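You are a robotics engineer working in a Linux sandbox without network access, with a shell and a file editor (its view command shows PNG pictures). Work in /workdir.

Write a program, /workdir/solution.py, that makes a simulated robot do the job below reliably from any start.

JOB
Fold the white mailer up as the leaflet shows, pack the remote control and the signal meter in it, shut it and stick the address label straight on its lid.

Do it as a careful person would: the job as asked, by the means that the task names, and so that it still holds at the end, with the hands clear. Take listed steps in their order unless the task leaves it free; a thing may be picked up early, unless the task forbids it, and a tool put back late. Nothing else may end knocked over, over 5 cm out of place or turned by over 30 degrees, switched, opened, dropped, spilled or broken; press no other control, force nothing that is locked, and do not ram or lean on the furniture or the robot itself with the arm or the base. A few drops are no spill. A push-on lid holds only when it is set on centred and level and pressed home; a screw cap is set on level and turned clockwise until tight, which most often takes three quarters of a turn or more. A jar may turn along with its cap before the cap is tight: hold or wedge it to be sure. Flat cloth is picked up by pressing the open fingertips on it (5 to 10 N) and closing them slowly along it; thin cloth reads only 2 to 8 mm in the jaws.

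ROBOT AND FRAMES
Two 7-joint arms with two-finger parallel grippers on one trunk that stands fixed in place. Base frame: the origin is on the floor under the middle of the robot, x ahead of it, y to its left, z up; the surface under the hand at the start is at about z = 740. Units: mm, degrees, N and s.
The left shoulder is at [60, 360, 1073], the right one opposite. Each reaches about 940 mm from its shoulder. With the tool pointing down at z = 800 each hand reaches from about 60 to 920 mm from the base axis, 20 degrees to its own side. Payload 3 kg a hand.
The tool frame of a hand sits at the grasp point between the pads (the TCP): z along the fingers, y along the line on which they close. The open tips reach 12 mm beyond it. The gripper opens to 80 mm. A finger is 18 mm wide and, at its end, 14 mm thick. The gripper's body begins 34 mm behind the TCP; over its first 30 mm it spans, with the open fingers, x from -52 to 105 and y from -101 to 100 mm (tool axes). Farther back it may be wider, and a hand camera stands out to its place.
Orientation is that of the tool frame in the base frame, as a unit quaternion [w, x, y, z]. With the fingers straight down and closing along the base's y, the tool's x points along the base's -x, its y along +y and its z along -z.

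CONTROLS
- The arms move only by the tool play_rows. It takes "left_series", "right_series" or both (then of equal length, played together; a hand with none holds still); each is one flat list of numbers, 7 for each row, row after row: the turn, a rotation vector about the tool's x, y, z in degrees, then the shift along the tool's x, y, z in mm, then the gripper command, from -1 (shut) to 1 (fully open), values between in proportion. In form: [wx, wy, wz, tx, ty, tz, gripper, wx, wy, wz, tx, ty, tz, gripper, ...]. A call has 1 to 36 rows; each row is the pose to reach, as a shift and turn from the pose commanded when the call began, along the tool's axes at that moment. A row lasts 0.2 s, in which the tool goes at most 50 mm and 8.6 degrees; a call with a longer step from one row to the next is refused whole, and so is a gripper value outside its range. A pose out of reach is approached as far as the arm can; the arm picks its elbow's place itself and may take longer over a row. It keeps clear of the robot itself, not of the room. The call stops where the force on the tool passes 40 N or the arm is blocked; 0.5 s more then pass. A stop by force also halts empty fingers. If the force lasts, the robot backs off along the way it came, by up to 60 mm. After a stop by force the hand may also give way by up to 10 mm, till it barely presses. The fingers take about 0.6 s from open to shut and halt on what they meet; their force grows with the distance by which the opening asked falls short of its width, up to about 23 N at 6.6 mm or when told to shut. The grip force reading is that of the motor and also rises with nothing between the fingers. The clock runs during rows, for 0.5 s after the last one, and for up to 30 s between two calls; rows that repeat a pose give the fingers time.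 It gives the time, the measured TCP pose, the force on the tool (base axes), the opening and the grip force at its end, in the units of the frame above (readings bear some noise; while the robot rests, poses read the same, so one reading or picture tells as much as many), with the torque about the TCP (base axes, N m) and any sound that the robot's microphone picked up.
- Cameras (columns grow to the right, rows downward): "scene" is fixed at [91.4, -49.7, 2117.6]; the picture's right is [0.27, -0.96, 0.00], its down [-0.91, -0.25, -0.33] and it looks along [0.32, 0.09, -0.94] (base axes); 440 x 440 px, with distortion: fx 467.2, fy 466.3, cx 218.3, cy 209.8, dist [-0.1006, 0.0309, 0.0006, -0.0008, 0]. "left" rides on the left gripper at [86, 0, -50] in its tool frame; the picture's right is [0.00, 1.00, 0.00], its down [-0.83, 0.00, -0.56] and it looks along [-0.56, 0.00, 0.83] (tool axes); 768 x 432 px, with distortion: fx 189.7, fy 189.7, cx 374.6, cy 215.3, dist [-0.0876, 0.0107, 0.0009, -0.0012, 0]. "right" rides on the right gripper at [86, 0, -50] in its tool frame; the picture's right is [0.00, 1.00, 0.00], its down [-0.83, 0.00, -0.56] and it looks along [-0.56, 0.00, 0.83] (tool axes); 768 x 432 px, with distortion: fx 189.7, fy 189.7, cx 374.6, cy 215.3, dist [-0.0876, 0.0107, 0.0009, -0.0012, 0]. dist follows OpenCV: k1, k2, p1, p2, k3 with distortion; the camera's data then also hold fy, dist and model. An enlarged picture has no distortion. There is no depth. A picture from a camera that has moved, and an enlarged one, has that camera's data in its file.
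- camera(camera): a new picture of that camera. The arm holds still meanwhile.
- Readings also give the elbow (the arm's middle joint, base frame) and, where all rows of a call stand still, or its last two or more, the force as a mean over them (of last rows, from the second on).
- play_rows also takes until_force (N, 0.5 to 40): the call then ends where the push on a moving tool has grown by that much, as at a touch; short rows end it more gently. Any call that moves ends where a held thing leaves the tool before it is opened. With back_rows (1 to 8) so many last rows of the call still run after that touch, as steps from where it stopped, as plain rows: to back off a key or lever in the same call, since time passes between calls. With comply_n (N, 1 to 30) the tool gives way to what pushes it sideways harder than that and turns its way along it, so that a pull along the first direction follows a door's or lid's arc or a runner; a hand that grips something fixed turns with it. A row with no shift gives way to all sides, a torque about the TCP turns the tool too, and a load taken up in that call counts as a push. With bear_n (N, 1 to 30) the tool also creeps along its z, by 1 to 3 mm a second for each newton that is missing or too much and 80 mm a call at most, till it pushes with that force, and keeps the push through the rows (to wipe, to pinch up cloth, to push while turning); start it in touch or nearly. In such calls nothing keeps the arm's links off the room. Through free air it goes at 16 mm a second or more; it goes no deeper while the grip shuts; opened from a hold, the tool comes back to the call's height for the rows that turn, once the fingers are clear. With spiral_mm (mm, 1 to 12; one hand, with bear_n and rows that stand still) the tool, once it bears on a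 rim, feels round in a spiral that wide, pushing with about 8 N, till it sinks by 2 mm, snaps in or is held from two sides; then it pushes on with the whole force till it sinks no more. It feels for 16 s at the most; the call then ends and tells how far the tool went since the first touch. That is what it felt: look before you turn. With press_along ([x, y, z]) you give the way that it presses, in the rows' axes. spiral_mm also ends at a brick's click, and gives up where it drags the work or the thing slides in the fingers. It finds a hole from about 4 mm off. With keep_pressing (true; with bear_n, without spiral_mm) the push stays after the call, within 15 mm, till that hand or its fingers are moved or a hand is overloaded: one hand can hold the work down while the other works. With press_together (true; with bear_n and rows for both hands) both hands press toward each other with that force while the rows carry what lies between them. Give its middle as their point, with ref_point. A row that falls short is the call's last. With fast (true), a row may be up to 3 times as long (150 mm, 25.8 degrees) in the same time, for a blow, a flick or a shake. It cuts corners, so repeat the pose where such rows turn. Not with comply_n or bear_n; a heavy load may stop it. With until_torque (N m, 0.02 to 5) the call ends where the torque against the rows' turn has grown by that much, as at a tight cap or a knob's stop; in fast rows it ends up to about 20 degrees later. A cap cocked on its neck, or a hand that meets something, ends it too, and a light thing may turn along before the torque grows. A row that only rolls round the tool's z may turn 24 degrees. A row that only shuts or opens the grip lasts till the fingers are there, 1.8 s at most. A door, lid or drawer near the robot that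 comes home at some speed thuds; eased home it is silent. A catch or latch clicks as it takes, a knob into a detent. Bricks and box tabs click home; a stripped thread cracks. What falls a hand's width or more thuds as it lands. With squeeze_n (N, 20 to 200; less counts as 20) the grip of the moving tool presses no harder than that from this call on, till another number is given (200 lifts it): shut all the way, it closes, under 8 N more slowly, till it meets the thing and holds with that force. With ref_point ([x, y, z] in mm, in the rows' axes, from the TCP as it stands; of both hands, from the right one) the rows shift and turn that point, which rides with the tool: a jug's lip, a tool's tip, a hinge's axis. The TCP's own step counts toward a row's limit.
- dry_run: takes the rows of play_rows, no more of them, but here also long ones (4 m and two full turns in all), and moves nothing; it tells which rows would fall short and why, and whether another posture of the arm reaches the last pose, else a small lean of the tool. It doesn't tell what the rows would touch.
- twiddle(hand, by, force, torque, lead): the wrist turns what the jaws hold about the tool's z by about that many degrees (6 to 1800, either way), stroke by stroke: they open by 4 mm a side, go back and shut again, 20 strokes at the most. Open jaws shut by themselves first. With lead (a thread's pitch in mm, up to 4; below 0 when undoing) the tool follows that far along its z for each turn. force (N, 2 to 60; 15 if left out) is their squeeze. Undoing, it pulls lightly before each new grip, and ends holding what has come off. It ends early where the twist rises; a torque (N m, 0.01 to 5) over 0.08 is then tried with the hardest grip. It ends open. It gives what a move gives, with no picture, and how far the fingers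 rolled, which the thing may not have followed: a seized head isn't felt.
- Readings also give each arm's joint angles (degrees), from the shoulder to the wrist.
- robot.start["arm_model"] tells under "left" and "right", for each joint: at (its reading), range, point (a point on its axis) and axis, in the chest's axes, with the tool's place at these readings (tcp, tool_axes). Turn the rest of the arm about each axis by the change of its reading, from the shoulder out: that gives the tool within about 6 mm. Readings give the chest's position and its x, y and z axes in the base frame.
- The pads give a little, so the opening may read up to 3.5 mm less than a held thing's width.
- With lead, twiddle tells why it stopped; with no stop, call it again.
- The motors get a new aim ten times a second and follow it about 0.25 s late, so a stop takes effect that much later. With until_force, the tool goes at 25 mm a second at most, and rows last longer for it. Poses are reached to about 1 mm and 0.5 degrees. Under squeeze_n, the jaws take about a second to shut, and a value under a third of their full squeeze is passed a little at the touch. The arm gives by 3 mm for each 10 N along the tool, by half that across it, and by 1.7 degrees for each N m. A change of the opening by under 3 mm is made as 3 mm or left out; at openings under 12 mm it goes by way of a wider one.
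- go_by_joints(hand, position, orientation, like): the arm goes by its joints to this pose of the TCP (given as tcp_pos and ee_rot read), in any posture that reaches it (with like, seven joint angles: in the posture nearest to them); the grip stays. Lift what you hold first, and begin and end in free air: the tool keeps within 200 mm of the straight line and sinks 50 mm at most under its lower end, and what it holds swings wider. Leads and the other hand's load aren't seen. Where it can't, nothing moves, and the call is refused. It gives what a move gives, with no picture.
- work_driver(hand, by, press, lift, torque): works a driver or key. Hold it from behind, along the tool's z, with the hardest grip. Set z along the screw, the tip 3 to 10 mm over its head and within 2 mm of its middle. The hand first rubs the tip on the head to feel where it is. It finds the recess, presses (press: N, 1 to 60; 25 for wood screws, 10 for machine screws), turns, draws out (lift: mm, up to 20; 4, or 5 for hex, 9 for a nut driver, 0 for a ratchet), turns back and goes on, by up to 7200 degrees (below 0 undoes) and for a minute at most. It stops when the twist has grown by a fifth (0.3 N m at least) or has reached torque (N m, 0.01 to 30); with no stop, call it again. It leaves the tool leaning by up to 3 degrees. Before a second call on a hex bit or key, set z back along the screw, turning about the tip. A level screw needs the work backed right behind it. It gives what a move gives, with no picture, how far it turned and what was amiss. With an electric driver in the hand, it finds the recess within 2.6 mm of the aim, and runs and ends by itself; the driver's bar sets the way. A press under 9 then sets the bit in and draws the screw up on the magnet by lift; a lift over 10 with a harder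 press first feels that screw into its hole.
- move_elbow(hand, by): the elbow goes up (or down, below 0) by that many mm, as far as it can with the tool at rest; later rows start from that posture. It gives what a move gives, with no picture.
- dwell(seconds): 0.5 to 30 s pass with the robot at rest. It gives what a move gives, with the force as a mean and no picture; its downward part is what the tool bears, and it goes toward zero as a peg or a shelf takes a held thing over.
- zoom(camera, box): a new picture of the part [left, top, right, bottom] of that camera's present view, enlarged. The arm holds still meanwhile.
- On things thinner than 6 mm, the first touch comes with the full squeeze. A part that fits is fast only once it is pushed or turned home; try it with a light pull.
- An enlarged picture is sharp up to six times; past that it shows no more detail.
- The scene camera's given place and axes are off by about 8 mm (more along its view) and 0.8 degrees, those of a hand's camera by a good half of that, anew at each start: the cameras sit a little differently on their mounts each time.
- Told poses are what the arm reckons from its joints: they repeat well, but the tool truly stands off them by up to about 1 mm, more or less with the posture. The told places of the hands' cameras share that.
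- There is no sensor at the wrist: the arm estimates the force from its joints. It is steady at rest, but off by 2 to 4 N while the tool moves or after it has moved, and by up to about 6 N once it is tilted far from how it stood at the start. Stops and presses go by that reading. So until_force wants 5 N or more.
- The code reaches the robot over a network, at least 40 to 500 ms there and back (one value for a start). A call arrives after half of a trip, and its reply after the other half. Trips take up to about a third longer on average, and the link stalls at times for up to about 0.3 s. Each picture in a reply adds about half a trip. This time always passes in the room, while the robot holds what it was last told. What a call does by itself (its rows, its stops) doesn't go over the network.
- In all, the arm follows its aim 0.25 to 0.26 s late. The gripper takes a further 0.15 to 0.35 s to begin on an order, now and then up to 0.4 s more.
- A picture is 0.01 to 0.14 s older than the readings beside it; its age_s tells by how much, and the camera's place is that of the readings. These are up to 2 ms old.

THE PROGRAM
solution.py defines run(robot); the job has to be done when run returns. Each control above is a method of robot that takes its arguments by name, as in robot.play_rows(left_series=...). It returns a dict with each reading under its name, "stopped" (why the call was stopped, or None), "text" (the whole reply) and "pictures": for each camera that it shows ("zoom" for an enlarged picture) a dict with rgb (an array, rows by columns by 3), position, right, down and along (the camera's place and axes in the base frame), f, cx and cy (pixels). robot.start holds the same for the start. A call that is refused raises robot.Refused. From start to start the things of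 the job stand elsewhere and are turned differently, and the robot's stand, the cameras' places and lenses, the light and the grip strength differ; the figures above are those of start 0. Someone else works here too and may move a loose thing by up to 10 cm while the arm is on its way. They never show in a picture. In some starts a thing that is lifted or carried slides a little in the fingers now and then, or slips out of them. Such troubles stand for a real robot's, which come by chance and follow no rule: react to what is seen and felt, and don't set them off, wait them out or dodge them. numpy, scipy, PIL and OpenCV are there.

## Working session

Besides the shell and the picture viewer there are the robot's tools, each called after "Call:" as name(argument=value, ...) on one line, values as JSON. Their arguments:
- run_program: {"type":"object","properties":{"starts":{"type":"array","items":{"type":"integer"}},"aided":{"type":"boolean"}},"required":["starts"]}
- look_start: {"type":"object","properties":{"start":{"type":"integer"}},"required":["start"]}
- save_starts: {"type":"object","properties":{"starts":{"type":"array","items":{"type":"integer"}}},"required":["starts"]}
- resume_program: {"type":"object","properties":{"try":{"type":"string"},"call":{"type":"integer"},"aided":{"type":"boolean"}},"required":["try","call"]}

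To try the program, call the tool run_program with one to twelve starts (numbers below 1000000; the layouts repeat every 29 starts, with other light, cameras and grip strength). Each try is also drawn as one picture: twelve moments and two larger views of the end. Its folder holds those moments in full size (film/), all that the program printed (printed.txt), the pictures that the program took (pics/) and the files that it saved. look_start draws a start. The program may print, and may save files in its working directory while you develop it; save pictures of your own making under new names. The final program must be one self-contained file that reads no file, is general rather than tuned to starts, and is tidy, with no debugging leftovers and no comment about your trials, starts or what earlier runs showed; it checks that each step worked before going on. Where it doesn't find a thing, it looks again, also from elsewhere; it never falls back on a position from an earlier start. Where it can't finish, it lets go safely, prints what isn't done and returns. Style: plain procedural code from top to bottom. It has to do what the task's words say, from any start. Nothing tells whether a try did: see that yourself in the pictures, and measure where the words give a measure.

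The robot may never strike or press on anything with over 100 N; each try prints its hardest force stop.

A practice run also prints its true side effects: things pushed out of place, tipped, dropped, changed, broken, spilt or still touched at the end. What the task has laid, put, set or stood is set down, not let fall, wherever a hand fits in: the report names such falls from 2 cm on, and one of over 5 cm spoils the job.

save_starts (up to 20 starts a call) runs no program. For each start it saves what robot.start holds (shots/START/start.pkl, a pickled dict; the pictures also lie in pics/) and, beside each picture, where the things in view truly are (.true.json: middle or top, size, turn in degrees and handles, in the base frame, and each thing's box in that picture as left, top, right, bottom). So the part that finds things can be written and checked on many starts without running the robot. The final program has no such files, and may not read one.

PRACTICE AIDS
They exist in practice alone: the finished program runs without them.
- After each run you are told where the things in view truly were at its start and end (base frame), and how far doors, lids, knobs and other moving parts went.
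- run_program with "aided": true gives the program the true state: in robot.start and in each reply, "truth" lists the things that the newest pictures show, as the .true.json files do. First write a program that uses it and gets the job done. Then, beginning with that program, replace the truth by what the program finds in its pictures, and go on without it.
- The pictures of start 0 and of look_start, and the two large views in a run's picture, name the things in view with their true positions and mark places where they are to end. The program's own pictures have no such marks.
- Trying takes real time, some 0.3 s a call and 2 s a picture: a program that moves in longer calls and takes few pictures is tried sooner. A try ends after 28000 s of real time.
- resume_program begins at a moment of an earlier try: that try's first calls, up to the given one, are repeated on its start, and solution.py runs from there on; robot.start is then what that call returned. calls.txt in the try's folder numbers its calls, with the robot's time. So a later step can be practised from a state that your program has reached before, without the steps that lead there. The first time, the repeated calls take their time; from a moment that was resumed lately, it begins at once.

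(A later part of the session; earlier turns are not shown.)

Call:
run_program(starts=[6,13,20,11,23,26,10,16], aided=true)

```text
start 6: the program ran to its end; ended at 506 s after 296 calls; force stops 2, the hardest at 52 N; side effects: none; picture: runs/089_start6/film.png
truly, at the start (base frame, mm): white mailer middle [563.0, 106.0, 741.0], turned 57.0 degrees; remote control middle [354.0, 369.0, 748.0], turned 37.0 degrees; white mailer inside top [560.0, 108.0, 743.0], turned 57.0 degrees; signal meter middle [561.0, 431.0, 748.0], turned -84.0 degrees; address label middle [608.0, -239.0, 815.0], turned -93.0 degrees; white mailer right lid wing middle [486.0, 282.0, 741.0], turned to 0.0 degrees (shut 90.0, open 0.0); white mailer left inner wall middle [460.0, -54.0, 741.0], turned to 0.0 degrees (shut 90.0, open 0.0); white mailer left wall top middle [477.0, -27.0, 741.0], turned to 0.0 degrees (shut 90.0, open 0.0); white mailer left outer wall middle [495.0, 0.0, 741.0], turned to 0.0 degrees (shut 90.0, open 0.0); white mailer left back ear middle [434.0, 52.0, 741.0], turned to 0.0 degrees (shut 90.0, open 0.0); white mailer right back ear middle [559.0, 245.0, 741.0], turned to 0.0 degrees (shut 90.0, open 0.0); white mailer left lid wing middle [371.0, 104.0, 741.0], turned to 0.0 degrees (shut 90.0, open 0.0); white mailer left front ear middle [568.0, -34.0, 741.0], turned to -0.0 degrees (shut 90.0, open 0.0); white mailer tuck flap middle [365.0, 234.0, 741.0], turned to -0.0 degrees (shut 90.0, open 0.0); white mailer lid middle [429.0, 193.0, 741.0], turned to -0.0 degrees (shut 90.0, open 0.0); white mailer right inner wall middle [667.0, 265.0, 741.0], turned to 0.0 degrees (shut 90.0, open 0.0)
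truly, at the end (base frame, mm): white mailer middle [443.0, 79.0, 754.0], turned -90.0 degrees; remote control middle [354.0, 369.0, 748.0], turned 37.0 degrees; white mailer inside top [447.0, 79.0, 755.0], turned -90.0 degrees; signal meter middle [561.0, 431.0, 748.0], turned -84.0 degrees; address label middle [608.0, -239.0, 815.0], turned -93.0 degrees; white mailer right lid wing middle [599.0, -6.0, 775.0], turned to 89.8 degrees (shut 90.0, open 0.0); white mailer left lid wing middle [600.0, 163.0, 775.0], turned to 89.3 degrees (shut 90.0, open 0.0); white mailer right back ear middle [517.0, -36.0, 755.0], turned to 0.8 degrees (shut 90.0, open 0.0); white mailer left back ear middle [518.0, 194.0, 755.0], turned to 0.3 degrees (shut 90.0, open 0.0); white mailer left front ear middle [393.0, 194.0, 796.0], turned to -14.1 degrees (shut 90.0, open 0.0); white mailer right front ear middle [391.0, -34.0, 796.0], turned to -14.1 degrees (shut 90.0, open 0.0); white mailer left outer wall middle [444.0, 205.0, 755.0], turned to 0.0 degrees (shut 90.0, open 0.0); white mailer right outer wall middle [442.0, -46.0, 755.0], turned to 0.3 degrees (shut 90.0, open 0.0); white mailer left wall top middle [444.0, 238.0, 755.0], turned to -0.0 degrees (shut 90.0, open 0.0); white mailer right wall top middle [442.0, -79.0, 755.0], turned to -0.0 degrees (shut 90.0, open 0.0); white mailer left inner wall middle [444.0, 270.0, 755.0], turned to 0.0 degrees (shut 90.0, open 0.0)
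truly, parts that move: white mailer right lid wing turns from 90 (shut) to 0 (open) degrees: 0 at the start, 0 to 152 on the way, 89.8 at the end; white mailer left inner wall turns from 90 (shut) to 0 (open) degrees: 0 at the start, 0 to 0 on the way, 0 at the end; white mailer left wall top turns from 90 (shut) to 0 (open) degrees: 0 at the start, 0 to 0 on the way, -0 at the end; white mailer left outer wall turns from 90 (shut) to 0 (open) degrees: 0 at the start, 0 to 0.1 on the way, 0 at the end; white mailer left back ear turns from 90 (shut) to 0 (open) degrees: 0 at the start, 0 to 0.3 on the way, 0.3 at the end; white mailer right back ear turns from 90 (shut) to 0 (open) degrees: 0 at the start, 0 to 0.9 on the way, 0.8 at the end; white mailer left lid wing turns from 90 (shut) to 0 (open) degrees: 0 at the start, 0 to 152.4 on the way, 89.3 at the end; white mailer left front ear turns from 90 (shut) to 0 (open) degrees: -0 at the start, -32.4 to -0 on the way, -14.1 at the end
Trouble: a move was stopped: stopped in row 6 (left hand): the force on the tool passed its limit at 40 N (the readings are from after the stop); the commanded pose is now the measured one
Trouble: a flap slipped off the finger
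Trouble: a move was stopped: stopped in row 2 (right hand): the force on the tool passed its limit at 52 N (the readings are from after the stop); the commanded pose is now the measured one
Trouble: the mailer was not found
Not done: folding the mailer, packing it, shutting it, labelling it
step 4 calls 296 t 505.8

start 13: the program ran to its end; ended at 1124 s after 516 calls; force stops 1, the hardest at 40 N; side effects: none; picture: runs/089_start13/film.png
truly, at the start (base frame, mm): white mailer middle [557.0, 57.0, 741.0], turned 117.0 degrees; remote control middle [345.0, 275.0, 748.0], turned -38.0 degrees; white mailer inside top [553.0, 56.0, 743.0], turned 117.0 degrees; signal meter middle [477.0, 367.0, 748.0], turned 39.0 degrees; address label middle [378.0, -200.0, 815.0], turned -105.0 degrees; white mailer right inner wall middle [471.0, 227.0, 741.0], turned to -0.0 degrees (shut 90.0, open 0.0); white mailer right wall top middle [485.0, 199.0, 741.0], turned to -0.0 degrees (shut 90.0, open 0.0); white mailer right front ear middle [576.0, 196.0, 741.0], turned to -0.0 degrees (shut 90.0, open 0.0); white mailer right outer wall middle [500.0, 169.0, 741.0], turned to -0.0 degrees (shut 90.0, open 0.0); label feeder middle [417.0, -210.0, 777.0], turned -105.0 degrees; white mailer lid middle [413.0, -15.0, 741.0], turned to -0.0 degrees (shut 90.0, open 0.0); white mailer tuck flap middle [346.0, -49.0, 741.0], turned to -0.0 degrees (shut 90.0, open 0.0); white mailer left lid wing middle [461.0, -110.0, 741.0], turned to 0.0 degrees (shut 90.0, open 0.0); white mailer back wall middle [484.0, 21.0, 741.0], turned to -0.0 degrees (shut 90.0, open 0.0); white mailer left back ear middle [538.0, -81.0, 741.0], turned to 0.0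 degrees (shut 90.0, open 0.0); white mailer right back ear middle [434.0, 124.0, 741.0], turned to 0.0 degrees (shut 90.0, open 0.0)
truly, at the end (base frame, mm): white mailer middle [561.0, 135.0, 741.0], turned -90.0 degrees; remote control middle [362.0, 440.0, 748.0], turned 7.0 degrees; white mailer inside top [565.0, 135.0, 743.0], turned -90.0 degrees; signal meter middle [542.0, 441.0, 748.0], turned 40.0 degrees; address label middle [378.0, -200.0, 815.0], turned -105.0 degrees; white mailer right lid wing middle [690.0, 50.0, 811.0], turned to 89.4 degrees (shut 90.0, open 0.0); white mailer left lid wing middle [691.0, 221.0, 811.0], turned to 85.1 degrees (shut 90.0, open 0.0); white mailer right inner wall middle [560.0, 26.0, 811.0], turned to 18.3 degrees (shut 90.0, open 0.0); white mailer tuck flap middle [751.0, 134.0, 808.0], turned to 64.8 degrees (shut 90.0, open 0.0); white mailer lid middle [689.0, 134.0, 790.0], turned to -68.7 degrees (shut 90.0, open 0.0); leaflet middle [827.0, 69.0, 873.0], turned -89.0 degrees; white mailer right back ear middle [604.0, 42.0, 777.0], turned to 88.5 degrees (shut 90.0, open 0.0); white mailer right wall top middle [560.0, 3.0, 789.0], turned to 71.6 degrees (shut 90.0, open 0.0); white mailer left back ear middle [605.0, 228.0, 777.0], turned to 88.2 degrees (shut 90.0, open 0.0); white mailer back wall middle [626.0, 135.0, 768.0], turned to 63.5 degrees (shut 90.0, open 0.0); white mailer right outer wall middle [560.0, 20.0, 764.0], turned to 49.1 degrees (shut 90.0, open 0.0)
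truly, parts that move: white mailer right inner wall turns from 90 (shut) to 0 (open) degrees: -0 at the start, -13 to 124.2 on the way, 18.3 at the end; white mailer right wall top turns from 90 (shut) to 0 (open) degrees: -0 at the start, -0.4 to 126.1 on the way, 71.6 at the end; white mailer right front ear turns from 90 (shut) to 0 (open) degrees: -0 at the start, -30.5 to 143.6 on the way, 85.6 at the end; white mailer right outer wall turns from 90 (shut) to 0 (open) degrees: -0 at the start, -0.2 to 90.4 on the way, 49.1 at the end; white mailer lid turns from 90 (shut) to 0 (open) degrees: -0 at the start, -117 to -0 on the way, -68.7 at the end; white mailer tuck flap turns from 90 (shut) to 0 (open) degrees: -0 at the start, -0 to 112.1 on the way, 64.8 at the end; white mailer left lid wing turns from 90 (shut) to 0 (open) degrees: 0 at the start, 0 to 152.1 on the way, 85.1 at the end; white mailer back wall turns from 90 (shut) to 0 (open) degrees: -0 at the start, -0 to 126.7 on the way, 63.5 at the end
Trouble: a flap slipped off the finger
Trouble: a move was stopped: stopped in row 2 (right hand): the force on the tool passed its limit at 40 N (the readings are from after the stop); the commanded pose is now the measured one
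Trouble: the side wall did not roll over the ears
Trouble: the right hand fell short of its aim
Trouble: the right hand fell short of its aim
Trouble: the right hand fell short of its aim
Trouble: rolling a side wall failed
Not done: folding the mailer, packing it, shutting it, labelling it
step 7 calls 516 t 1123.5

start 20: the program ran to its end; ended at 1156 s after 596 calls; force stops 0; side effects: none; picture: runs/089_start20/film.png
truly, at the start (base frame, mm): white mailer middle [468.0, 93.0, 741.0], turned 58.0 degrees; remote control middle [536.0, 320.0, 748.0], turned -159.0 degrees; white mailer inside top [464.0, 95.0, 743.0], turned 58.0 degrees; signal meter middle [608.0, 451.0, 748.0], turned 25.0 degrees; address label middle [558.0, -246.0, 815.0], turned -54.0 degrees; white mailer left front ear middle [473.0, -46.0, 741.0], turned to -0.0 degrees (shut 90.0, open 0.0); white mailer left outer wall middle [400.0, -13.0, 741.0], turned to -0.0 degrees (shut 90.0, open 0.0); white mailer left wall top middle [383.0, -40.0, 741.0], turned to -0.0 degrees (shut 90.0, open 0.0); white mailer left inner wall middle [366.0, -67.0, 741.0], turned to -0.0 degrees (shut 90.0, open 0.0); label feeder middle [591.0, -222.0, 777.0], turned -54.0 degrees; white mailer front wall middle [536.0, 50.0, 741.0], turned to 0.0 degrees (shut 90.0, open 0.0); white mailer left back ear middle [339.0, 39.0, 741.0], turned to 0.0 degrees (shut 90.0, open 0.0); white mailer right lid wing middle [389.0, 269.0, 741.0], turned to 0.0 degrees (shut 90.0, open 0.0); white mailer right back ear middle [462.0, 233.0, 741.0], turned to 0.0 degrees (shut 90.0, open 0.0); white mailer back wall middle [399.0, 137.0, 741.0], turned to -0.0 degrees (shut 90.0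, open 0.0); white mailer right inner wall middle [570.0, 254.0, 741.0], turned to -0.0 degrees (shut 90.0, open 0.0)
truly, at the end (base frame, mm): signal meter middle [427.0, 101.0, 767.0], turned 179.0 degrees; address label middle [444.0, 97.0, 800.0], turned 0.0 degrees; white mailer lid middle [422.0, 98.0, 798.0], turned to 91.5 degrees (shut 90.0, open 0.0); white mailer back wall middle [422.0, 149.0, 771.0], turned to 91.1 degrees (shut 90.0, open 0.0); white mailer right wall top middle [515.0, 97.0, 801.0], turned to 87.3 degrees (shut 90.0, open 0.0); white mailer front wall middle [422.0, 46.0, 771.0], turned to 89.3 degrees (shut 90.0, open 0.0); white mailer tuck flap middle [422.0, 49.0, 770.0], turned to 88.1 degrees (shut 90.0, open 0.0); white mailer right lid wing middle [507.0, 99.0, 777.0], turned to 89.1 degrees (shut 90.0, open 0.0); white mailer right inner wall middle [511.0, 97.0, 772.0], turned to 92.0 degrees (shut 90.0, open 0.0); white mailer left wall top middle [329.0, 98.0, 801.0], turned to 88.8 degrees (shut 90.0, open 0.0); white mailer right outer wall middle [518.0, 97.0, 771.0], turned to 89.5 degrees (shut 90.0, open 0.0); white mailer left lid wing middle [338.0, 99.0, 777.0], turned to 89.9 degrees (shut 90.0, open 0.0); white mailer left front ear middle [329.0, 69.0, 770.0], turned to 89.4 degrees (shut 90.0, open 0.0); white mailer left inner wall middle [333.0, 98.0, 772.0], turned to 90.5 degrees (shut 90.0, open 0.0); white mailer left outer wall middle [326.0, 98.0, 771.0], turned to 89.5 degrees (shut 90.0, open 0.0); label feeder middle [591.0, -222.0, 777.0], turned -54.0 degrees
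truly, parts that move: white mailer left front ear turns from 90 (shut) to 0 (open) degrees: -0 at the start, -31.8 to 143.6 on the way, 89.4 at the end; white mailer left outer wall turns from 90 (shut) to 0 (open) degrees: -0 at the start, -3 to 90.5 on the way, 89.5 at the end; white mailer left wall top turns from 90 (shut) to 0 (open) degrees: -0 at the start, -0.3 to 90.2 on the way, 88.8 at the end; white mailer left inner wall turns from 90 (shut) to 0 (open) degrees: -0 at the start, -0 to 111.6 on the way, 90.5 at the end; white mailer front wall turns from 90 (shut) to 0 (open) degrees: 0 at the start, 0 to 149.6 on the way, 89.3 at the end; white mailer left back ear turns from 90 (shut) to 0 (open) degrees: 0 at the start, -48.1 to 147.6 on the way, 89.5 at the end; white mailer right lid wing turns from 90 (shut) to 0 (open) degrees: 0 at the start, 0 to 151.3 on the way, 89.1 at the end; white mailer right back ear turns from 90 (shut) to 0 (open) degrees: 0 at the start, -48.1 to 147.8 on the way, 89.5 at the end
The mailer is folded, packed, shut and labelled.
step 14 calls 596 t 1155.5

start 11: the program ran to its end; ended at 294 s after 162 calls; force stops 1, the hardest at 40 N; side effects: none; picture: runs/089_start11/film.png
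truly, at the start (base frame, mm): white mailer middle [553.0, 176.0, 741.0], turned -114.0 degrees; remote control middle [772.0, 422.0, 748.0], turned 70.0 degrees; white mailer inside top [557.0, 174.0, 743.0], turned -114.0 degrees; signal meter middle [564.0, 462.0, 748.0], turned -13.0 degrees; address label middle [700.0, -87.0, 815.0], turned -122.0 degrees; white mailer right back ear middle [579.0, 38.0, 741.0], turned to 0.0 degrees (shut 90.0, open 0.0); white mailer right lid wing middle [657.0, 14.0, 741.0], turned to 0.0 degrees (shut 90.0, open 0.0); white mailer right outer wall middle [502.0, 61.0, 741.0], turned to -0.0 degrees (shut 90.0, open 0.0); white mailer right wall top middle [489.0, 31.0, 741.0], turned to -0.0 degrees (shut 90.0, open 0.0); white mailer right inner wall middle [476.0, 2.0, 741.0], turned to -0.0 degrees (shut 90.0, open 0.0); label feeder middle [735.0, -109.0, 777.0], turned -122.0 degrees; white mailer back wall middle [627.0, 143.0, 741.0], turned to -0.0 degrees (shut 90.0, open 0.0); white mailer lid middle [700.0, 111.0, 741.0], turned to -0.0 degrees (shut 90.0, open 0.0); white mailer right front ear middle [434.0, 103.0, 741.0], turned to -0.0 degrees (shut 90.0, open 0.0); white mailer tuck flap middle [769.0, 80.0, 741.0], turned to -0.0 degrees (shut 90.0, open 0.0); white mailer left front ear middle [527.0, 313.0, 741.0], turned to -0.0 degrees (shut 90.0, open 0.0)
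truly, at the end (base frame, mm): white mailer middle [477.0, 182.0, 742.0], turned -102.0 degrees; remote control middle [772.0, 422.0, 748.0], turned 70.0 degrees; white mailer inside top [481.0, 182.0, 743.0], turned -102.0 degrees; signal meter middle [564.0, 462.0, 748.0], turned -13.0 degrees; address label middle [700.0, -87.0, 815.0], turned -122.0 degrees; white mailer left back ear middle [579.0, 278.0, 742.0], turned to 0.0 degrees (shut 90.0, open 0.0); white mailer right lid wing middle [612.0, 46.0, 742.0], turned to 0.0 degrees (shut 90.0, open 0.0); white mailer right back ear middle [531.0, 54.0, 742.0], turned to 0.2 degrees (shut 90.0, open 0.0); white mailer left wall top middle [510.0, 337.0, 742.0], turned to 0.0 degrees (shut 90.0, open 0.0); white mailer left outer wall middle [503.0, 305.0, 742.0], turned to 0.0 degrees (shut 90.0, open 0.0); white mailer left inner wall middle [516.0, 369.0, 742.0], turned to 0.0 degrees (shut 90.0, open 0.0); white mailer left lid wing middle [656.0, 253.0, 742.0], turned to 0.0 degrees (shut 90.0, open 0.0); white mailer lid middle [634.0, 149.0, 741.0], turned to 0.0 degrees (shut 90.0, open 0.0); white mailer back wall middle [556.0, 166.0, 742.0], turned to -0.0 degrees (shut 90.0, open 0.0); white mailer right outer wall middle [451.0, 60.0, 742.0], turned to -0.0 degrees (shut 90.0, open 0.0); white mailer right wall top middle [444.0, 27.0, 742.0], turned to 0.0 degrees (shut 90.0, open 0.0)
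truly, parts that move: white mailer right back ear turns from 90 (shut) to 0 (open) degrees: 0 at the start, 0 to 0.2 on the way, 0.2 at the end; white mailer right lid wing turns from 90 (shut) to 0 (open) degrees: 0 at the start, 0 to 0 on the way, 0 at the end; white mailer right outer wall turns from 90 (shut) to 0 (open) degrees: -0 at the start, -0 to -0 on the way, -0 at the end; white mailer right wall top turns from 90 (shut) to 0 (open) degrees: -0 at the start, -0 to -0 on the way, 0 at the end; white mailer right inner wall turns from 90 (shut) to 0 (open) degrees: -0 at the start, -0 to -0 on the way, 0 at the end; white mailer back wall turns from 90 (shut) to 0 (open) degrees: -0 at the start, -0 to -0 on the way, -0 at the end; white mailer lid turns from 90 (shut) to 0 (open) degrees: -0 at the start, -0 to -0 on the way, 0 at the end; white mailer right front ear turns from 90 (shut) to 0 (open) degrees: -0 at the start, -0 to -0 on the way, 0 at the end
Trouble: the mailer could not be brought to a free place
Not done: folding the mailer, packing it, shutting it, labelling it
step 1 calls 162 t 292.9

start 23: the program ran to its end; ended at 1120 s after 590 calls; force stops 5, the hardest at 82 N; side effects: none; picture: runs/089_start23/film.png
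truly, at the start (base frame, mm): white mailer middle [449.0, 100.0, 741.0], turned 42.0 degrees; remote control middle [455.0, 452.0, 748.0], turned 10.0 degrees; white mailer inside top [447.0, 103.0, 743.0], turned 42.0 degrees; signal meter middle [573.0, 334.0, 748.0], turned 104.0 degrees; address label middle [389.0, -262.0, 815.0], turned -61.0 degrees; leaflet middle [813.0, -13.0, 873.0], turned -94.0 degrees; white mailer right lid wing middle [421.0, 291.0, 741.0], turned to 0.0 degrees (shut 90.0, open 0.0); white mailer right back ear middle [482.0, 236.0, 741.0], turned to 0.0 degrees (shut 90.0, open 0.0); white mailer right inner wall middle [591.0, 227.0, 741.0], turned to -0.0 degrees (shut 90.0, open 0.0); white mailer right wall top middle [567.0, 206.0, 741.0], turned to -0.0 degrees (shut 90.0, open 0.0); white mailer right outer wall middle [543.0, 184.0, 741.0], turned to -0.0 degrees (shut 90.0, open 0.0); white mailer lid middle [342.0, 220.0, 741.0], turned to -0.0 degrees (shut 90.0, open 0.0); white mailer tuck flap middle [292.0, 276.0, 741.0], turned to -0.0 degrees (shut 90.0, open 0.0); white mailer back wall middle [395.0, 161.0, 741.0], turned to -0.0 degrees (shut 90.0, open 0.0); white mailer front wall middle [503.0, 40.0, 741.0], turned to 0.0 degrees (shut 90.0, open 0.0); label feeder middle [425.0, -242.0, 777.0], turned -61.0 degrees
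truly, at the end (base frame, mm): white mailer middle [420.0, 342.0, 741.0], turned 179.0 degrees; remote control middle [422.0, 325.0, 751.0], turned -3.0 degrees; white mailer inside top [420.0, 338.0, 743.0], turned 179.0 degrees; signal meter middle [424.0, 330.0, 767.0], turned -1.0 degrees; address label middle [389.0, -262.0, 815.0], turned -61.0 degrees; white mailer tuck flap middle [419.0, 252.0, 902.0], turned to 77.0 degrees (shut 90.0, open 0.0); white mailer lid middle [419.0, 263.0, 841.0], turned to -35.6 degrees (shut 90.0, open 0.0); white mailer left lid wing middle [504.0, 279.0, 854.0], turned to 89.7 degrees (shut 90.0, open 0.0); white mailer right lid wing middle [334.0, 282.0, 854.0], turned to 89.5 degrees (shut 90.0, open 0.0); white mailer left wall top middle [513.0, 341.0, 800.0], turned to 92.0 degrees (shut 90.0, open 0.0); white mailer front wall middle [421.0, 394.0, 771.0], turned to 89.9 degrees (shut 90.0, open 0.0); white mailer back wall middle [419.0, 291.0, 771.0], turned to 90.7 degrees (shut 90.0, open 0.0); white mailer left inner wall middle [509.0, 341.0, 772.0], turned to 87.3 degrees (shut 90.0, open 0.0); white mailer right wall top middle [327.0, 344.0, 801.0], turned to 85.5 degrees (shut 90.0, open 0.0); white mailer left outer wall middle [516.0, 341.0, 771.0], turned to 89.5 degrees (shut 90.0, open 0.0); white mailer right inner wall middle [331.0, 344.0, 772.0], turned to 93.8 degrees (shut 90.0, open 0.0)
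truly, parts that move: white mailer right lid wing turns from 90 (shut) to 0 (open) degrees: 0 at the start, 0 to 151.8 on the way, 89.5 at the end; white mailer right back ear turns from 90 (shut) to 0 (open) degrees: 0 at the start, -44.4 to 147.7 on the way, 89.5 at the end; white mailer right inner wall turns from 90 (shut) to 0 (open) degrees: -0 at the start, -0 to 116.2 on the way, 93.8 at the end; white mailer right wall top turns from 90 (shut) to 0 (open) degrees: -0 at the start, -0.4 to 87.2 on the way, 85.5 at the end; white mailer right outer wall turns from 90 (shut) to 0 (open) degrees: -0 at the start, -0 to 90.4 on the way, 89.5 at the end; white mailer lid turns from 90 (shut) to 0 (open) degrees: -0 at the start, -140 to -0 on the way, -35.6 at the end; white mailer tuck flap turns from 90 (shut) to 0 (open) degrees: -0 at the start, -0 to 112.2 on the way, 77 at the end; white mailer back wall turns from 90 (shut) to 0 (open) degrees: -0 at the start, -0 to 150.9 on the way, 90.7 at the end
Trouble: a move was stopped: stopped in row 3 (left hand): the force on the tool passed its limit at 40 N (the readings are from after the stop); the commanded pose is now the measured one
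Trouble: a move was stopped: stopped in row 7 (left hand): the force on the tool passed its limit at 55 N (the readings are from after the stop); the commanded pose is now the measured one
Trouble: a move was stopped: stopped in row 5 (left hand): the force on the tool passed its limit at 40 N (the readings are from after the stop); the commanded pose is now the measured one
Trouble: a move was stopped: stopped in row 3 (right hand): the force on the tool passed its limit at 82 N (the readings are from after the stop); the commanded pose is now the measured one
Trouble: the mailer was not found
Not done: shutting it, labelling it
step 11 calls 590 t 1119.9

start 26: the program ran to its end; ended at 1079 s after 474 calls; force stops 4, the hardest at 43 N; side effects: none; picture: runs/089_start26/film.png
truly, at the start (base frame, mm): white mailer middle [448.0, 74.0, 741.0], turned 135.0 degrees; remote control middle [331.0, 466.0, 748.0], turned -35.0 degrees; white mailer inside top [445.0, 72.0, 743.0], turned 135.0 degrees; signal meter middle [471.0, 260.0, 748.0], turned -35.0 degrees; address label middle [602.0, -282.0, 815.0], turned -87.0 degrees; white mailer left back ear middle [473.0, -63.0, 741.0], turned to 0.0 degrees (shut 90.0, open 0.0); white mailer left outer wall middle [536.0, -14.0, 741.0], turned to -0.0 degrees (shut 90.0, open 0.0); white mailer left wall top middle [560.0, -38.0, 741.0], turned to -0.0 degrees (shut 90.0, open 0.0); white mailer left inner wall middle [582.0, -60.0, 741.0], turned to -0.0 degrees (shut 90.0, open 0.0); white mailer left lid wing middle [409.0, -114.0, 741.0], turned to 0.0 degrees (shut 90.0, open 0.0); white mailer back wall middle [390.0, 17.0, 741.0], turned to -0.0 degrees (shut 90.0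, open 0.0); white mailer left front ear middle [585.0, 49.0, 741.0], turned to -0.0 degrees (shut 90.0, open 0.0); white mailer lid middle [334.0, -39.0, 741.0], turned to -0.0 degrees (shut 90.0, open 0.0); white mailer front wall middle [505.0, 131.0, 741.0], turned to 0.0 degrees (shut 90.0, open 0.0); white mailer tuck flap middle [281.0, -92.0, 741.0], turned to -0.0 degrees (shut 90.0, open 0.0); white mailer right back ear middle [310.0, 100.0, 741.0], turned to 0.0 degrees (shut 90.0, open 0.0)
truly, at the end (base frame, mm): white mailer middle [422.0, 54.0, 741.0], turned -80.0 degrees; remote control middle [331.0, 466.0, 748.0], turned -35.0 degrees; white mailer inside top [426.0, 55.0, 743.0], turned -80.0 degrees; signal meter middle [491.0, 392.0, 748.0], turned -35.0 degrees; address label middle [602.0, -282.0, 815.0], turned -87.0 degrees; white mailer right lid wing middle [562.0, -7.0, 811.0], turned to 90.0 degrees (shut 90.0, open 0.0); white mailer left lid wing middle [533.0, 160.0, 811.0], turned to 89.6 degrees (shut 90.0, open 0.0); white mailer right inner wall middle [449.0, -97.0, 790.0], turned to 7.2 degrees (shut 90.0, open 0.0); white mailer right back ear middle [480.0, -30.0, 776.0], turned to 88.4 degrees (shut 90.0, open 0.0); white mailer left back ear middle [447.0, 153.0, 776.0], turned to 88.4 degrees (shut 90.0, open 0.0); white mailer lid middle [545.0, 76.0, 789.0], turned to -74.5 degrees (shut 90.0, open 0.0); white mailer tuck flap middle [607.0, 87.0, 805.0], turned to 65.1 degrees (shut 90.0, open 0.0); white mailer right front ear middle [410.0, -44.0, 770.0], turned to 85.8 degrees (shut 90.0, open 0.0); white mailer right wall top middle [449.0, -97.0, 758.0], turned to 70.2 degrees (shut 90.0, open 0.0); white mailer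 back wall middle [485.0, 65.0, 769.0], turned to 67.0 degrees (shut 90.0, open 0.0); white mailer right outer wall middle [444.0, -69.0, 748.0], turned to 12.8 degrees (shut 90.0, open 0.0)
truly, parts that move: white mailer left back ear turns from 90 (shut) to 0 (open) degrees: 0 at the start, -28.1 to 148.4 on the way, 88.4 at the end; white mailer left outer wall turns from 90 (shut) to 0 (open) degrees: -0 at the start, -0.1 to 0.9 on the way, 0.4 at the end; white mailer left wall top turns from 90 (shut) to 0 (open) degrees: -0 at the start, -0.4 to -0 on the way, -0.3 at the end; white mailer left inner wall turns from 90 (shut) to 0 (open) degrees: -0 at the start, -0 to 0.4 on the way, 0.3 at the end; white mailer left lid wing turns from 90 (shut) to 0 (open) degrees: 0 at the start, 0 to 152.1 on the way, 89.6 at the end; white mailer back wall turns from 90 (shut) to 0 (open) degrees: -0 at the start, -0 to 147.3 on the way, 67 at the end; white mailer left front ear turns from 90 (shut) to 0 (open) degrees: -0 at the start, -29 to 144.5 on the way, 86 at the end; white mailer lid turns from 90 (shut) to 0 (open) degrees: -0 at the start, -136.1 to -0 on the way, -74.5 at the end
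Trouble: a move was stopped: stopped in row 9 (right hand): the force on the tool passed its limit at 43 N (the readings are from after the stop); the commanded pose is now the measured one
Trouble: a flap slipped off the finger
Trouble: a move was stopped: stopped in row 1 (left hand): the arm was blocked (arm near the other arm); the commanded pose is now the measured one
Trouble: a move was stopped: stopped in row 6 (right hand): the force on the tool passed its limit at 40 N (the readings are from after the stop); the commanded pose is now the measured one
Trouble: a move was stopped: stopped in row 10 (right hand): the force on the tool passed its limit at 42 N (the readings are from after the stop); the commanded pose is now the measured one
Trouble: the side wall did not roll over the ears
Trouble: the side wall did not roll over the ears
Trouble: rolling a side wall failed
Not done: folding the mailer, packing it, shutting it, labelling it
step 7 calls 474 t 1077.5

start 10: the program ran to its end; ended at 1103 s after 457 calls; force stops 2, the hardest at 40 N; side effects: post label is still touched; signal meter was let fall 2 cm into its place; picture: runs/089_start10/film.png
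truly, at the start (base frame, mm): white mailer middle [600.0, 135.0, 741.0], turned -89.0 degrees; remote control middle [505.0, 563.0, 748.0], turned 176.0 degrees; white mailer inside top [604.0, 135.0, 743.0], turned -89.0 degrees; signal meter middle [684.0, 539.0, 748.0], turned -175.0 degrees; address label middle [661.0, -220.0, 815.0], turned -91.0 degrees; white mailer right front ear middle [523.0, 19.0, 741.0], turned to -0.0 degrees (shut 90.0, open 0.0); white mailer right outer wall middle [603.0, 10.0, 741.0], turned to -0.0 degrees (shut 90.0, open 0.0); white mailer right wall top middle [604.0, -23.0, 741.0], turned to -0.0 degrees (shut 90.0, open 0.0); white mailer right inner wall middle [604.0, -55.0, 741.0], turned to -0.0 degrees (shut 90.0, open 0.0); white mailer front wall middle [519.0, 133.0, 741.0], turned to 0.0 degrees (shut 90.0, open 0.0); white mailer left inner wall middle [595.0, 326.0, 741.0], turned to -0.0 degrees (shut 90.0, open 0.0); white mailer left wall top middle [596.0, 294.0, 741.0], turned to -0.0 degrees (shut 90.0, open 0.0); white mailer left front ear middle [518.0, 248.0, 741.0], turned to -0.0 degrees (shut 90.0, open 0.0); white mailer left outer wall middle [597.0, 261.0, 741.0], turned to -0.0 degrees (shut 90.0, open 0.0); white mailer right back ear middle [682.0, 22.0, 741.0], turned to 0.0 degrees (shut 90.0, open 0.0); white mailer back wall middle [681.0, 137.0, 741.0], turned to -0.0 degrees (shut 90.0, open 0.0)
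truly, at the end (base frame, mm): white mailer middle [507.0, 2.0, 741.0], turned -11.0 degrees; remote control middle [503.0, 563.0, 748.0], turned -180.0 degrees; white mailer inside top [507.0, 6.0, 743.0], turned -11.0 degrees; signal meter middle [511.0, 7.0, 751.0], turned -10.0 degrees; address label middle [657.0, -220.0, 915.0], turned -91.0 degrees; label feeder middle [702.0, -221.0, 777.0], turned -91.0 degrees; white mailer right wall top middle [598.0, -15.0, 801.0], turned to 87.3 degrees (shut 90.0, open 0.0); white mailer right outer wall middle [601.0, -16.0, 771.0], turned to 89.5 degrees (shut 90.0, open 0.0); white mailer right lid wing middle [590.0, -12.0, 777.0], turned to 90.2 degrees (shut 90.0, open 0.0); white mailer right inner wall middle [594.0, -14.0, 772.0], turned to 92.0 degrees (shut 90.0, open 0.0); white mailer front wall middle [497.0, -49.0, 771.0], turned to 89.3 degrees (shut 90.0, open 0.0); white mailer tuck flap middle [498.0, -46.0, 770.0], turned to 88.1 degrees (shut 90.0, open 0.0); white mailer lid middle [507.0, 2.0, 798.0], turned to 91.5 degrees (shut 90.0, open 0.0); white mailer back wall middle [516.0, 52.0, 771.0], turned to 91.2 degrees (shut 90.0, open 0.0); white mailer left wall top middle [415.0, 19.0, 800.0], turned to 92.1 degrees (shut 90.0, open 0.0); white mailer left lid wing middle [423.0, 19.0, 777.0], turned to 89.0 degrees (shut 90.0, open 0.0)
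truly, parts that move: white mailer right front ear turns from 90 (shut) to 0 (open) degrees: -0 at the start, -30.6 to 143.2 on the way, 89.4 at the end; white mailer right outer wall turns from 90 (shut) to 0 (open) degrees: -0 at the start, -0.1 to 90.4 on the way, 89.5 at the end; white mailer right wall top turns from 90 (shut) to 0 (open) degrees: -0 at the start, -0.4 to 87.4 on the way, 87.3 at the end; white mailer right inner wall turns from 90 (shut) to 0 (open) degrees: -0 at the start, -0 to 111.4 on the way, 92 at the end; white mailer front wall turns from 90 (shut) to 0 (open) degrees: 0 at the start, -0.1 to 149.2 on the way, 89.3 at the end; white mailer left inner wall turns from 90 (shut) to 0 (open) degrees: -0 at the start, -0 to 111.4 on the way, 87.2 at the end; white mailer left wall top turns from 90 (shut) to 0 (open) degrees: -0 at the start, -0.4 to 94.1 on the way, 92.1 at the end; white mailer left front ear turns from 90 (shut) to 0 (open) degrees: -0 at the start, -30.6 to 143.6 on the way, 89.4 at the end
Trouble: a move was stopped: stopped in row 2 (left hand): the force on the tool passed its limit at 40 N (the readings are from after the stop); the commanded pose is now the measured one
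Trouble: the remote slipped out of the fingers
Trouble: a move was stopped: stopped in row 8 (right hand): the force on the tool passed its limit at 40 N (the readings are from after the stop); the commanded pose is now the measured one
Trouble: it found no way there; nothing moved
Not done: labelling it
step 13 calls 457 t 1102.2

start 16: the program ran to its end; ended at 1140 s after 494 calls; force stops 1, the hardest at 45 N; side effects: signal meter was let fall 2 cm into its place; picture: runs/089_start16/film.png
truly, at the start (base frame, mm): white mailer middle [436.0, -111.0, 741.0], turned -92.0 degrees; remote control middle [578.0, 228.0, 748.0], turned 97.0 degrees; white mailer inside top [440.0, -111.0, 743.0], turned -92.0 degrees; signal meter middle [643.0, 380.0, 748.0], turned -121.0 degrees; address label middle [692.0, -338.0, 815.0], turned -89.0 degrees; white mailer right lid wing middle [592.0, -223.0, 741.0], turned to 0.0 degrees (shut 90.0, open 0.0); white mailer right back ear middle [511.0, -229.0, 741.0], turned to 0.0 degrees (shut 90.0, open 0.0); label feeder middle [733.0, -337.0, 777.0], turned -89.0 degrees; white mailer right inner wall middle [429.0, -301.0, 741.0], turned to 0.0 degrees (shut 90.0, open 0.0); white mailer right wall top middle [430.0, -269.0, 741.0], turned to -0.0 degrees (shut 90.0, open 0.0); white mailer right outer wall middle [431.0, -236.0, 741.0], turned to -0.0 degrees (shut 90.0, open 0.0); white mailer lid middle [596.0, -117.0, 741.0], turned to -0.0 degrees (shut 90.0, open 0.0); white mailer back wall middle [517.0, -114.0, 741.0], turned to -0.0 degrees (shut 90.0, open 0.0); white mailer tuck flap middle [672.0, -120.0, 741.0], turned to -0.0 degrees (shut 90.0, open 0.0); white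 mailer right front ear middle [352.0, -223.0, 741.0], turned to -0.0 degrees (shut 90.0, open 0.0); white mailer front wall middle [355.0, -108.0, 741.0], turned to -0.0 degrees (shut 90.0, open 0.0)
truly, at the end (base frame, mm): white mailer middle [467.0, -58.0, 741.0], turned 1.0 degrees; remote control middle [605.0, 230.0, 748.0], turned 100.0 degrees; address label middle [692.0, -338.0, 815.0], turned -89.0 degrees; white mailer tuck flap middle [467.0, -91.0, 858.0], turned to 93.2 degrees (shut 90.0, open 0.0); white mailer lid middle [466.0, -40.0, 839.0], turned to 39.4 degrees (shut 90.0, open 0.0); white mailer front wall middle [467.0, -110.0, 771.0], turned to 89.3 degrees (shut 90.0, open 0.0); white mailer right wall top middle [559.0, -56.0, 801.0], turned to 88.2 degrees (shut 90.0, open 0.0); white mailer back wall middle [466.0, -7.0, 771.0], turned to 91.1 degrees (shut 90.0, open 0.0); white mailer left lid wing middle [382.0, -57.0, 825.0], turned to 90.1 degrees (shut 90.0, open 0.0); white mailer right inner wall middle [555.0, -56.0, 772.0], turned to 91.1 degrees (shut 90.0, open 0.0); white mailer left wall top middle [374.0, -59.0, 801.0], turned to 82.5 degrees (shut 90.0, open 0.0); white mailer right outer wall middle [563.0, -56.0, 771.0], turned to 89.5 degrees (shut 90.0, open 0.0); white mailer left front ear middle [374.0, -88.0, 770.0], turned to 89.4 degrees (shut 90.0, open 0.0); white mailer left inner wall middle [378.0, -59.0, 773.0], turned to 96.8 degrees (shut 90.0, open 0.0); white mailer left outer wall middle [371.0, -59.0, 771.0], turned to 89.6 degrees (shut 90.0, open 0.0); label feeder middle [733.0, -337.0, 777.0], turned -89.0 degrees
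truly, parts that move: white mailer right lid wing turns from 90 (shut) to 0 (open) degrees: 0 at the start, 0 to 151.1 on the way, 89.3 at the end; white mailer right back ear turns from 90 (shut) to 0 (open) degrees: 0 at the start, -45.1 to 148.2 on the way, 89.5 at the end; white mailer right inner wall turns from 90 (shut) to 0 (open) degrees: 0 at the start, 0 to 111.4 on the way, 91.1 at the end; white mailer right wall top turns from 90 (shut) to 0 (open) degrees: -0 at the start, -0.4 to 89.2 on the way, 88.2 at the end; white mailer right outer wall turns from 90 (shut) to 0 (open) degrees: -0 at the start, -0.2 to 90.5 on the way, 89.5 at the end; white mailer lid turns from 90 (shut) to 0 (open) degrees: -0 at the start, -140 to 91.5 on the way, 39.4 at the end; white mailer back wall turns from 90 (shut) to 0 (open) degrees: -0 at the start, -0 to 151 on the way, 91.1 at the end; white mailer tuck flap turns from 90 (shut) to 0 (open) degrees: -0 at the start, -0 to 154.1 on the way, 93.2 at the end
Trouble: the remote slipped out of the fingers
Trouble: a move was stopped: stopped in row 24 (right hand): the force on the tool passed its limit at 45 N (the readings are from after the stop); the commanded pose is now the measured one
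Trouble: shutting the lid failed
Not done: shutting it, labelling it
step 12 calls 494 t 1138.4
```

```bash
cd /workdir && dev/L 089_start6 "step 2" "END" 190 | grep -B7 -A3 "TROUBLE" | cut -c1-190 | head -70
```

```text
[148] edge_on:197 | r [15.9 276 5.3] F[-3.3 2.7 -0.4] w0.0 
[149] edge_on:197 | r [15.9 275.9 5.2] F[-3.2 2.3 -0.5] w0.0 
[150] edge_on:197 | r [16 275.9 5.2] F[-3.5 4.4 -0.6] w0.0 
[151] edge_on:197 | r [16 275.6 5.4] F[-3.9 6.2 -0.2] w0.0 
[152] edge_on:197 | r [16.2 275.5 5.1] F[-3.9 8.4 1] w0.0 
[153] edge_on:197 | r [16.6 275.1 5.1] F[-3.6 9.6 0.4] w0.0 
[154] pry_up:1133 | r [16.3 253.1 41.6] F[-0.4 -1.7 0.5] w0.0 
[154] TROUBLE a flap slipped off the finger achieve:1734 crease_tuck:1179 pry_up:1135
[155] lift_off:226 | r [16.2 252.7 189.6] F[-1.6 -0.4 0.3] w0.0 
[156] lift_off:226 | l [-18 89.8 179] F[-2 0.5 -1.8] w80.0 
[162] == look cpu 0.4 [340.7 24.7 -90.4] share 0.95 box err uv[0.3 -0.3] yaw -0.4 (age 0) front=92 lfe=-14 rfe=-14
--
[246] bear:221 | r [39.7 -14.3 6.7] F[3.8 -1.6 27.1] w80.0 
[247] bear:221 | r [39.7 -14.3 6.6] F[1.6 -3.2 26.9] w80.0 
[248] raise_back_wall:1209 | l [-84.6 135.9 61.8] F[-1.8 -0.2 -0.4] w36.1 
[249] raise_back_wall:1210 | l [-84.9 136.1 5.4] F[-3.1 0.8 -0.8] w36.1 
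[250] pinch_card:1046 | l [-84.3 135.5 5.8] F[-2.1 -0.9 -0.9] w2.9 
[251] raise_back_wall:1212 | l [-85.8 61.7 71.1] F[-5.7 4.6 2.8] w2.9 SHORT l row 24 (row 24: the arm would meet the other arm; short by 4.0 mm and 0.0 degrees) back=98 lid=-82
[252] edge_on:197 | l [-86 60.9 72.3] F[-1.7 2.1 -2.9] w2.9 STOP row 2 (right hand): passed its limit at 52 N back=69 lid=-55 box@[-0.2 -30.5 3]1t2
[252] TROUBLE a move was stopped: stopped in row 2 (right hand): the force on the tool passed its limit at 52 N (the readings are from after the stop); the commanded pose is now the measured
[253] recover:1719 | l [-86.4 60.9 70.2] F[-1.2 0.1 0] w26.9 back=44 lid=-45 box@[-1.2 -30.5 1]1
[254] lift_off:226 | l [-86.3 61.4 186.3] F[-0.6 0.8 -1.3] w26.9 
[255] lift_off:226 | r [39.2 -14.8 110.4] F[0.1 -2 1.3] w80.0 SHORT r row 8 (row 8: the arm would meet the other arm; short by 8.0 mm and 0.0 degrees) 
[261] == look cpu 0.5 [415.8 80.6 -89] share 0.93 box err uv[0.4 0.8] yaw -0.0 (age 0) front=85 back=44/44 lid=-44/-45 tuck=70/66 lw=92/89 lfe=-14 rw=92/90 rfe=-14
[265] drag:1056 | r [29.5 -52.9 75] F[-2.4 -3.4 1.4] w25.9 
[266] drag:1057 | r [30.3 -53 41.3] F[-1.7 -1.2 1.3] w25.9 
[267] pinch_card:1046 | r [30.4 -53 41.4] F[-1.5 -3 0.3] w2.9 front=90
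[268] drag:1059 | r [30.8 -23.5 42.3] F[-2.6 -1.3 -1.4] w2.9 back=41 box@[1.1 28.2 2]-1t1
[269] drag:1061 | r [30.7 -53.3 42.3] F[-2.5 -1.3 -0.5] w21.8 front=88 box@[0 0 12]0t12
[270] drag:1062 | r [30.8 -53 89.5] F[-2.8 -2.8 0.9] w21.8 front=85 box@[1 -3 14]0t14
[296] TROUBLE the mailer was not found run:1799 fold_box:1755 achieve:1970 achieve:1732 make_ready:1090 wrapped:1921 look:762
[296] END cpu 26.942668361
```

```bash
cd /workdir && dev/L 089_start6 "." "step 1 " 170 | grep -B3 "TROUBLE"; dev/L 089_start6 "step 1 " "step 2" 170 | grep -B3 "TROUBLE"; echo ---13; dev/L 089_start13 "step 4" "step 5" 200 | tail -17;  echo; dev/L 089_start13 "step 7" "did not roll" 170 | tail -32
```

```text
[70] edge_on:197 | r [16.2 -123.1 4.2] F[-1 -6.9 5.1] w0.0 
[71] edge_on:197 | r [16.2 -122.9 4] F[-1 -9.2 5.8] w0.0 
[72] pry_up:1133 | r [17.1 -119.5 17.8] F[-0 -4.2 0] w0.0 STOP row 6 (left hand): passed its limit at 40 N 
[72] TROUBLE a move was stopped: stopped in row 6 (left hand): the force on the tool passed its limit at 40 N (the readings are from after the stop); the commanded pose i
--
[152] edge_on:197 | r [16.2 275.5 5.1] F[-3.9 8.4 1] w0.0 
[153] edge_on:197 | r [16.6 275.1 5.1] F[-3.6 9.6 0.4] w0.0 
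[154] pry_up:1133 | r [16.3 253.1 41.6] F[-0.4 -1.7 0.5] w0.0 
[154] TROUBLE a flap slipped off the finger achieve:1734 crease_tuck:1179 pry_up:1135
--
[250] pinch_card:1046 | l [-84.3 135.5 5.8] F[-2.1 -0.9 -0.9] w2.9 
[251] raise_back_wall:1212 | l [-85.8 61.7 71.1] F[-5.7 4.6 2.8] w2.9 SHORT l row 24 (row 24: the arm would meet the other arm; short by 4.0 mm and 0.0 degrees) back=98 l
[252] edge_on:197 | l [-86 60.9 72.3] F[-1.7 2.1 -2.9] w2.9 STOP row 2 (right hand): passed its limit at 52 N back=69 lid=-55 box@[-0.2 -30.5 3]1t2
[252] TROUBLE a move was stopped: stopped in row 2 (right hand): the force on the tool passed its limit at 52 N (the readings are from after the stop); the commanded pose
--
[268] drag:1059 | r [30.8 -23.5 42.3] F[-2.6 -1.3 -1.4] w2.9 back=41 box@[1.1 28.2 2]-1t1
[269] drag:1061 | r [30.7 -53.3 42.3] F[-2.5 -1.3 -0.5] w21.8 front=88 box@[0 0 12]0t12
[270] drag:1062 | r [30.8 -53 89.5] F[-2.8 -2.8 0.9] w21.8 front=85 box@[1 -3 14]0t14
[296] TROUBLE the mailer was not found run:1799 fold_box:1755 achieve:1970 achieve:1732 make_ready:1090 wrapped:1921 look:762
[70] edge_on:197 | r [16.2 -123.1 4.2] F[-1 -6.9 5.1] w0.0 
[71] edge_on:197 | r [16.2 -122.9 4] F[-1 -9.2 5.8] w0.0 
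[72] pry_up:1133 | r [17.1 -119.5 17.8] F[-0 -4.2 0] w0.0 STOP row 6 (left hand): passed its limit at 40 N 
[72] TROUBLE a move was stopped: stopped in row 6 (left hand): the force on the tool passed its limit at 40 N (the readings are from after the stop); the commanded pose i
---13
[293] bear:221 | r [39.9 -14.4 6.6] F[7.1 -1.6 27.1] w79.7 
[294] bear:221 | r [39.9 -14.4 6.6] F[1.6 -0.6 25.7] w79.7 
[295] raise_back_wall:1209 | l [-84.5 102.6 115.6] F[1 -0.1 0.8] w36.3 
[296] raise_back_wall:1210 | l [-84.6 99.2 59.3] F[-0.3 -0.6 0.7] w36.3 
[297] pinch_card:1046 | l [-84.1 99.7 59.1] F[-1 -0.2 -0.2] w2.8 
[298] raise_back_wall:1212 | l [-84.8 40.5 57.7] F[2.1 3.8 2.2] w2.8 SHORT l row 27 (row 27: the arm would meet the other arm; short by 4.0 mm and 0.0 degrees) back=127 lid=-117
[299] edge_on:197 | l [-84.8 40.5 57.7] F[2.1 3.5 2.9] w2.8 SHORT l row 2 (row 2: the arm would meet the other arm; short by 5.0 mm and 0.0 degrees) 
[300] edge_on:197 | l [-84.8 40.4 57.7] F[2.1 3.6 2.8] w2.8 SHORT l row 2 (row 2: the arm would meet the other arm; short by 5.0 mm and 0.0 degrees) 
[301] edge_on:197 | l [-84.9 40.4 57.7] F[1.8 3.3 2.9] w2.8 SHORT l row 2 (row 2: the arm would meet the other arm; short by 5.0 mm and 0.0 degrees) 
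[302] edge_on:197 | l [-84.9 40.4 57.7] F[1.7 3.4 2.9] w2.8 SHORT l row 2 (row 2: the arm would meet the other arm; short by 5.0 mm and 0.0 degrees) 
[303] dwel raise_back_wall:1215 | l [-84.9 40.3 57.7] F[1.5 3.3 3] w2.8 | r [39.5 -14.6 6.6] F[1.6 0.6 26.5] w79.7 
[304] raise_back_wall:1216 | l [-84.9 40.3 57.7] F[1.2 3 3.3] w2.8 SHORT l row 1 (row 1: the arm would meet the other arm; short by 7.0 mm and 0.0 degrees) 
[305] raise_back_wall:1217 | l [-139.7 89.7 178.5] F[0.5 -1.1 -0.4] w29.8 back=69 lid=-74
[306] lift_off:226 | r [42.3 -13.4 24.5] F[-0.9 0.6 -0.3] w79.4 
[307] raise_back_wall:1219 | r [40.6 -19.1 133.6] F[-0.2 1.2 0.4] w79.4 
[313] == look cpu 0.5 [428.6 163.9 270.4] share 0.89 box err uv[-0.9 0.6] yaw -0.6 (age 0) front=84 back=68/68 lid=-73/-74 tuck=69/65 lw=92/90 lfe=-13 lbe=5/0 rw=92/90 rfe=-13 rbe=5/0
[313] #### step 5 folding the ears in

[401] feel_table:209 | r [236.1 -30 40.5] F[0.5 0.9 0.5] w0.0 
[402] feel_table:209 | r [236.1 -30.2 6] F[-0.1 -0.8 1.7] w0.0 
[403] feel_table:210 | r [235.5 -30 0.3] F[-0.3 0.2 4.2] w0.0 
[404] feel_table:214 | r [235.7 -30.5 3.4] F[-0.9 0.7 1.1] w0.0 
[405] pry_up:1131 | r [232.2 -29.8 1.5] F[0.4 0.1 2] w0.0 
[406] edge_on:197 | r [231.1 -29.5 1.4] F[3.6 0.5 3.8] w0.0 
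[407] edge_on:197 | r [230.7 -29.4 1.3] F[4.5 -0.3 4.7] w0.0 box@[-0.9 -1 2]0
[408] edge_on:197 | r [230.3 -29.3 1.4] F[6 1 4.7] w0.0 
[409] edge_on:197 | r [230.1 -29.3 1.4] F[6.9 1 5] w0.0 
[410] edge_on:197 | r [229.6 -29.7 1.3] F[8.1 1.8 5.2] w0.0 
[411] pry_up:1133 | r [209.5 -28.9 45.1] F[7.7 1.5 5.8] w0.0 rt=13 ri=35
[412] pry_up:1136 | r [236 -29.7 2.2] F[-0.4 0.1 1] w0.0 rt=-0 ri=13 box@[1.1 -1 2]0
[413] roll_side:1269 | r [179.3 -29.8 81.2] F[0.4 -0.1 0.9] w11.8 ro=30 rt=14 ri=41
[414] roll_side:1271 | r [70.8 -29.5 84.5] F[1.1 -0.4 6.7] w11.5 rfe=90 rbe=90 ro=90 ri=42
[415] roll_side:1276 | r [63.2 -30.2 70] F[0.3 1.1 0.8] w11.8 rt=53 ri=33
[416] roll_side:1277 | r [92.1 -29.9 70.6] F[1.5 0.3 1.9] w70.4 ro=89
[417] persist:174 | r [89.6 -20 54.3] F[-0.8 0.1 2.8] w62.3 rbe=88 ro=85 rt=69 ri=43
[418] persist:174 | r [83.8 -10.6 40.3] F[-0.7 -1.3 3] w40.6 ro=86 rt=63 ri=71
[419] persist:174 | r [86.7 0.1 32] F[-0.7 -1.7 4.2] w23.2 ro=88 rt=61 ri=96
[420] persist:174 | r [90.6 -0.4 31.3] F[-2.5 -1.4 1.4] w15.5 rt=55 ri=112
[421] seat_tab:1292 | r [85.8 0.1 23] F[-0.6 -0.9 2.7] w28.5 ri=102
[422] seat_tab:1296 | r [92.2 0.4 22.9] F[-0.6 -0.5 1.7] w9.9 ro=90 rt=54 ri=123
[423] seat_tab:1299 | r [92.8 -1.5 24.2] F[-9.1 1 0.8] w16.7 rt=46 ri=122 box@[4.1 -2 2]-1
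[424] seat_tab:1301 | r [92.5 -0.5 22.5] F[-4.7 -1.8 16.8] w16.7 
[425] seat_tab:1304 | r [92.4 0.2 20.5] F[-3.7 -4.5 16] w17.1 rt=48
[426] seat_tab:1304 | r [91.8 0.7 20.1] F[-3.5 -4.8 20.2] w18.6 rt=45
[427] seat_tab:1304 | r [91.6 0.7 20] F[-0.6 -5.1 22.7] w18.9 
[428] seat_tab:1304 | r [91.8 0.8 20] F[-2.9 -4.4 24.5] w18.9 back=64
[429] seat_tab:1304 | r [91.6 0.9 20] F[0.1 -6.3 25.7] w19.2 
[430] seat_tab:1307 | r [91.8 -0.8 22] F[-4.7 0.4 0.2] w17.7 
[431] seat_tab:1296 | r [92.3 0.3 22.4] F[-3 1.4 1.6] w12.1 rt=49 ri=124 box@[2.1 -2 2]0
[431] TROUBLE the side wall did not roll over the ears achieve:1734 <lambda>:1762 roll_side:1281 seat_tab:1298
```

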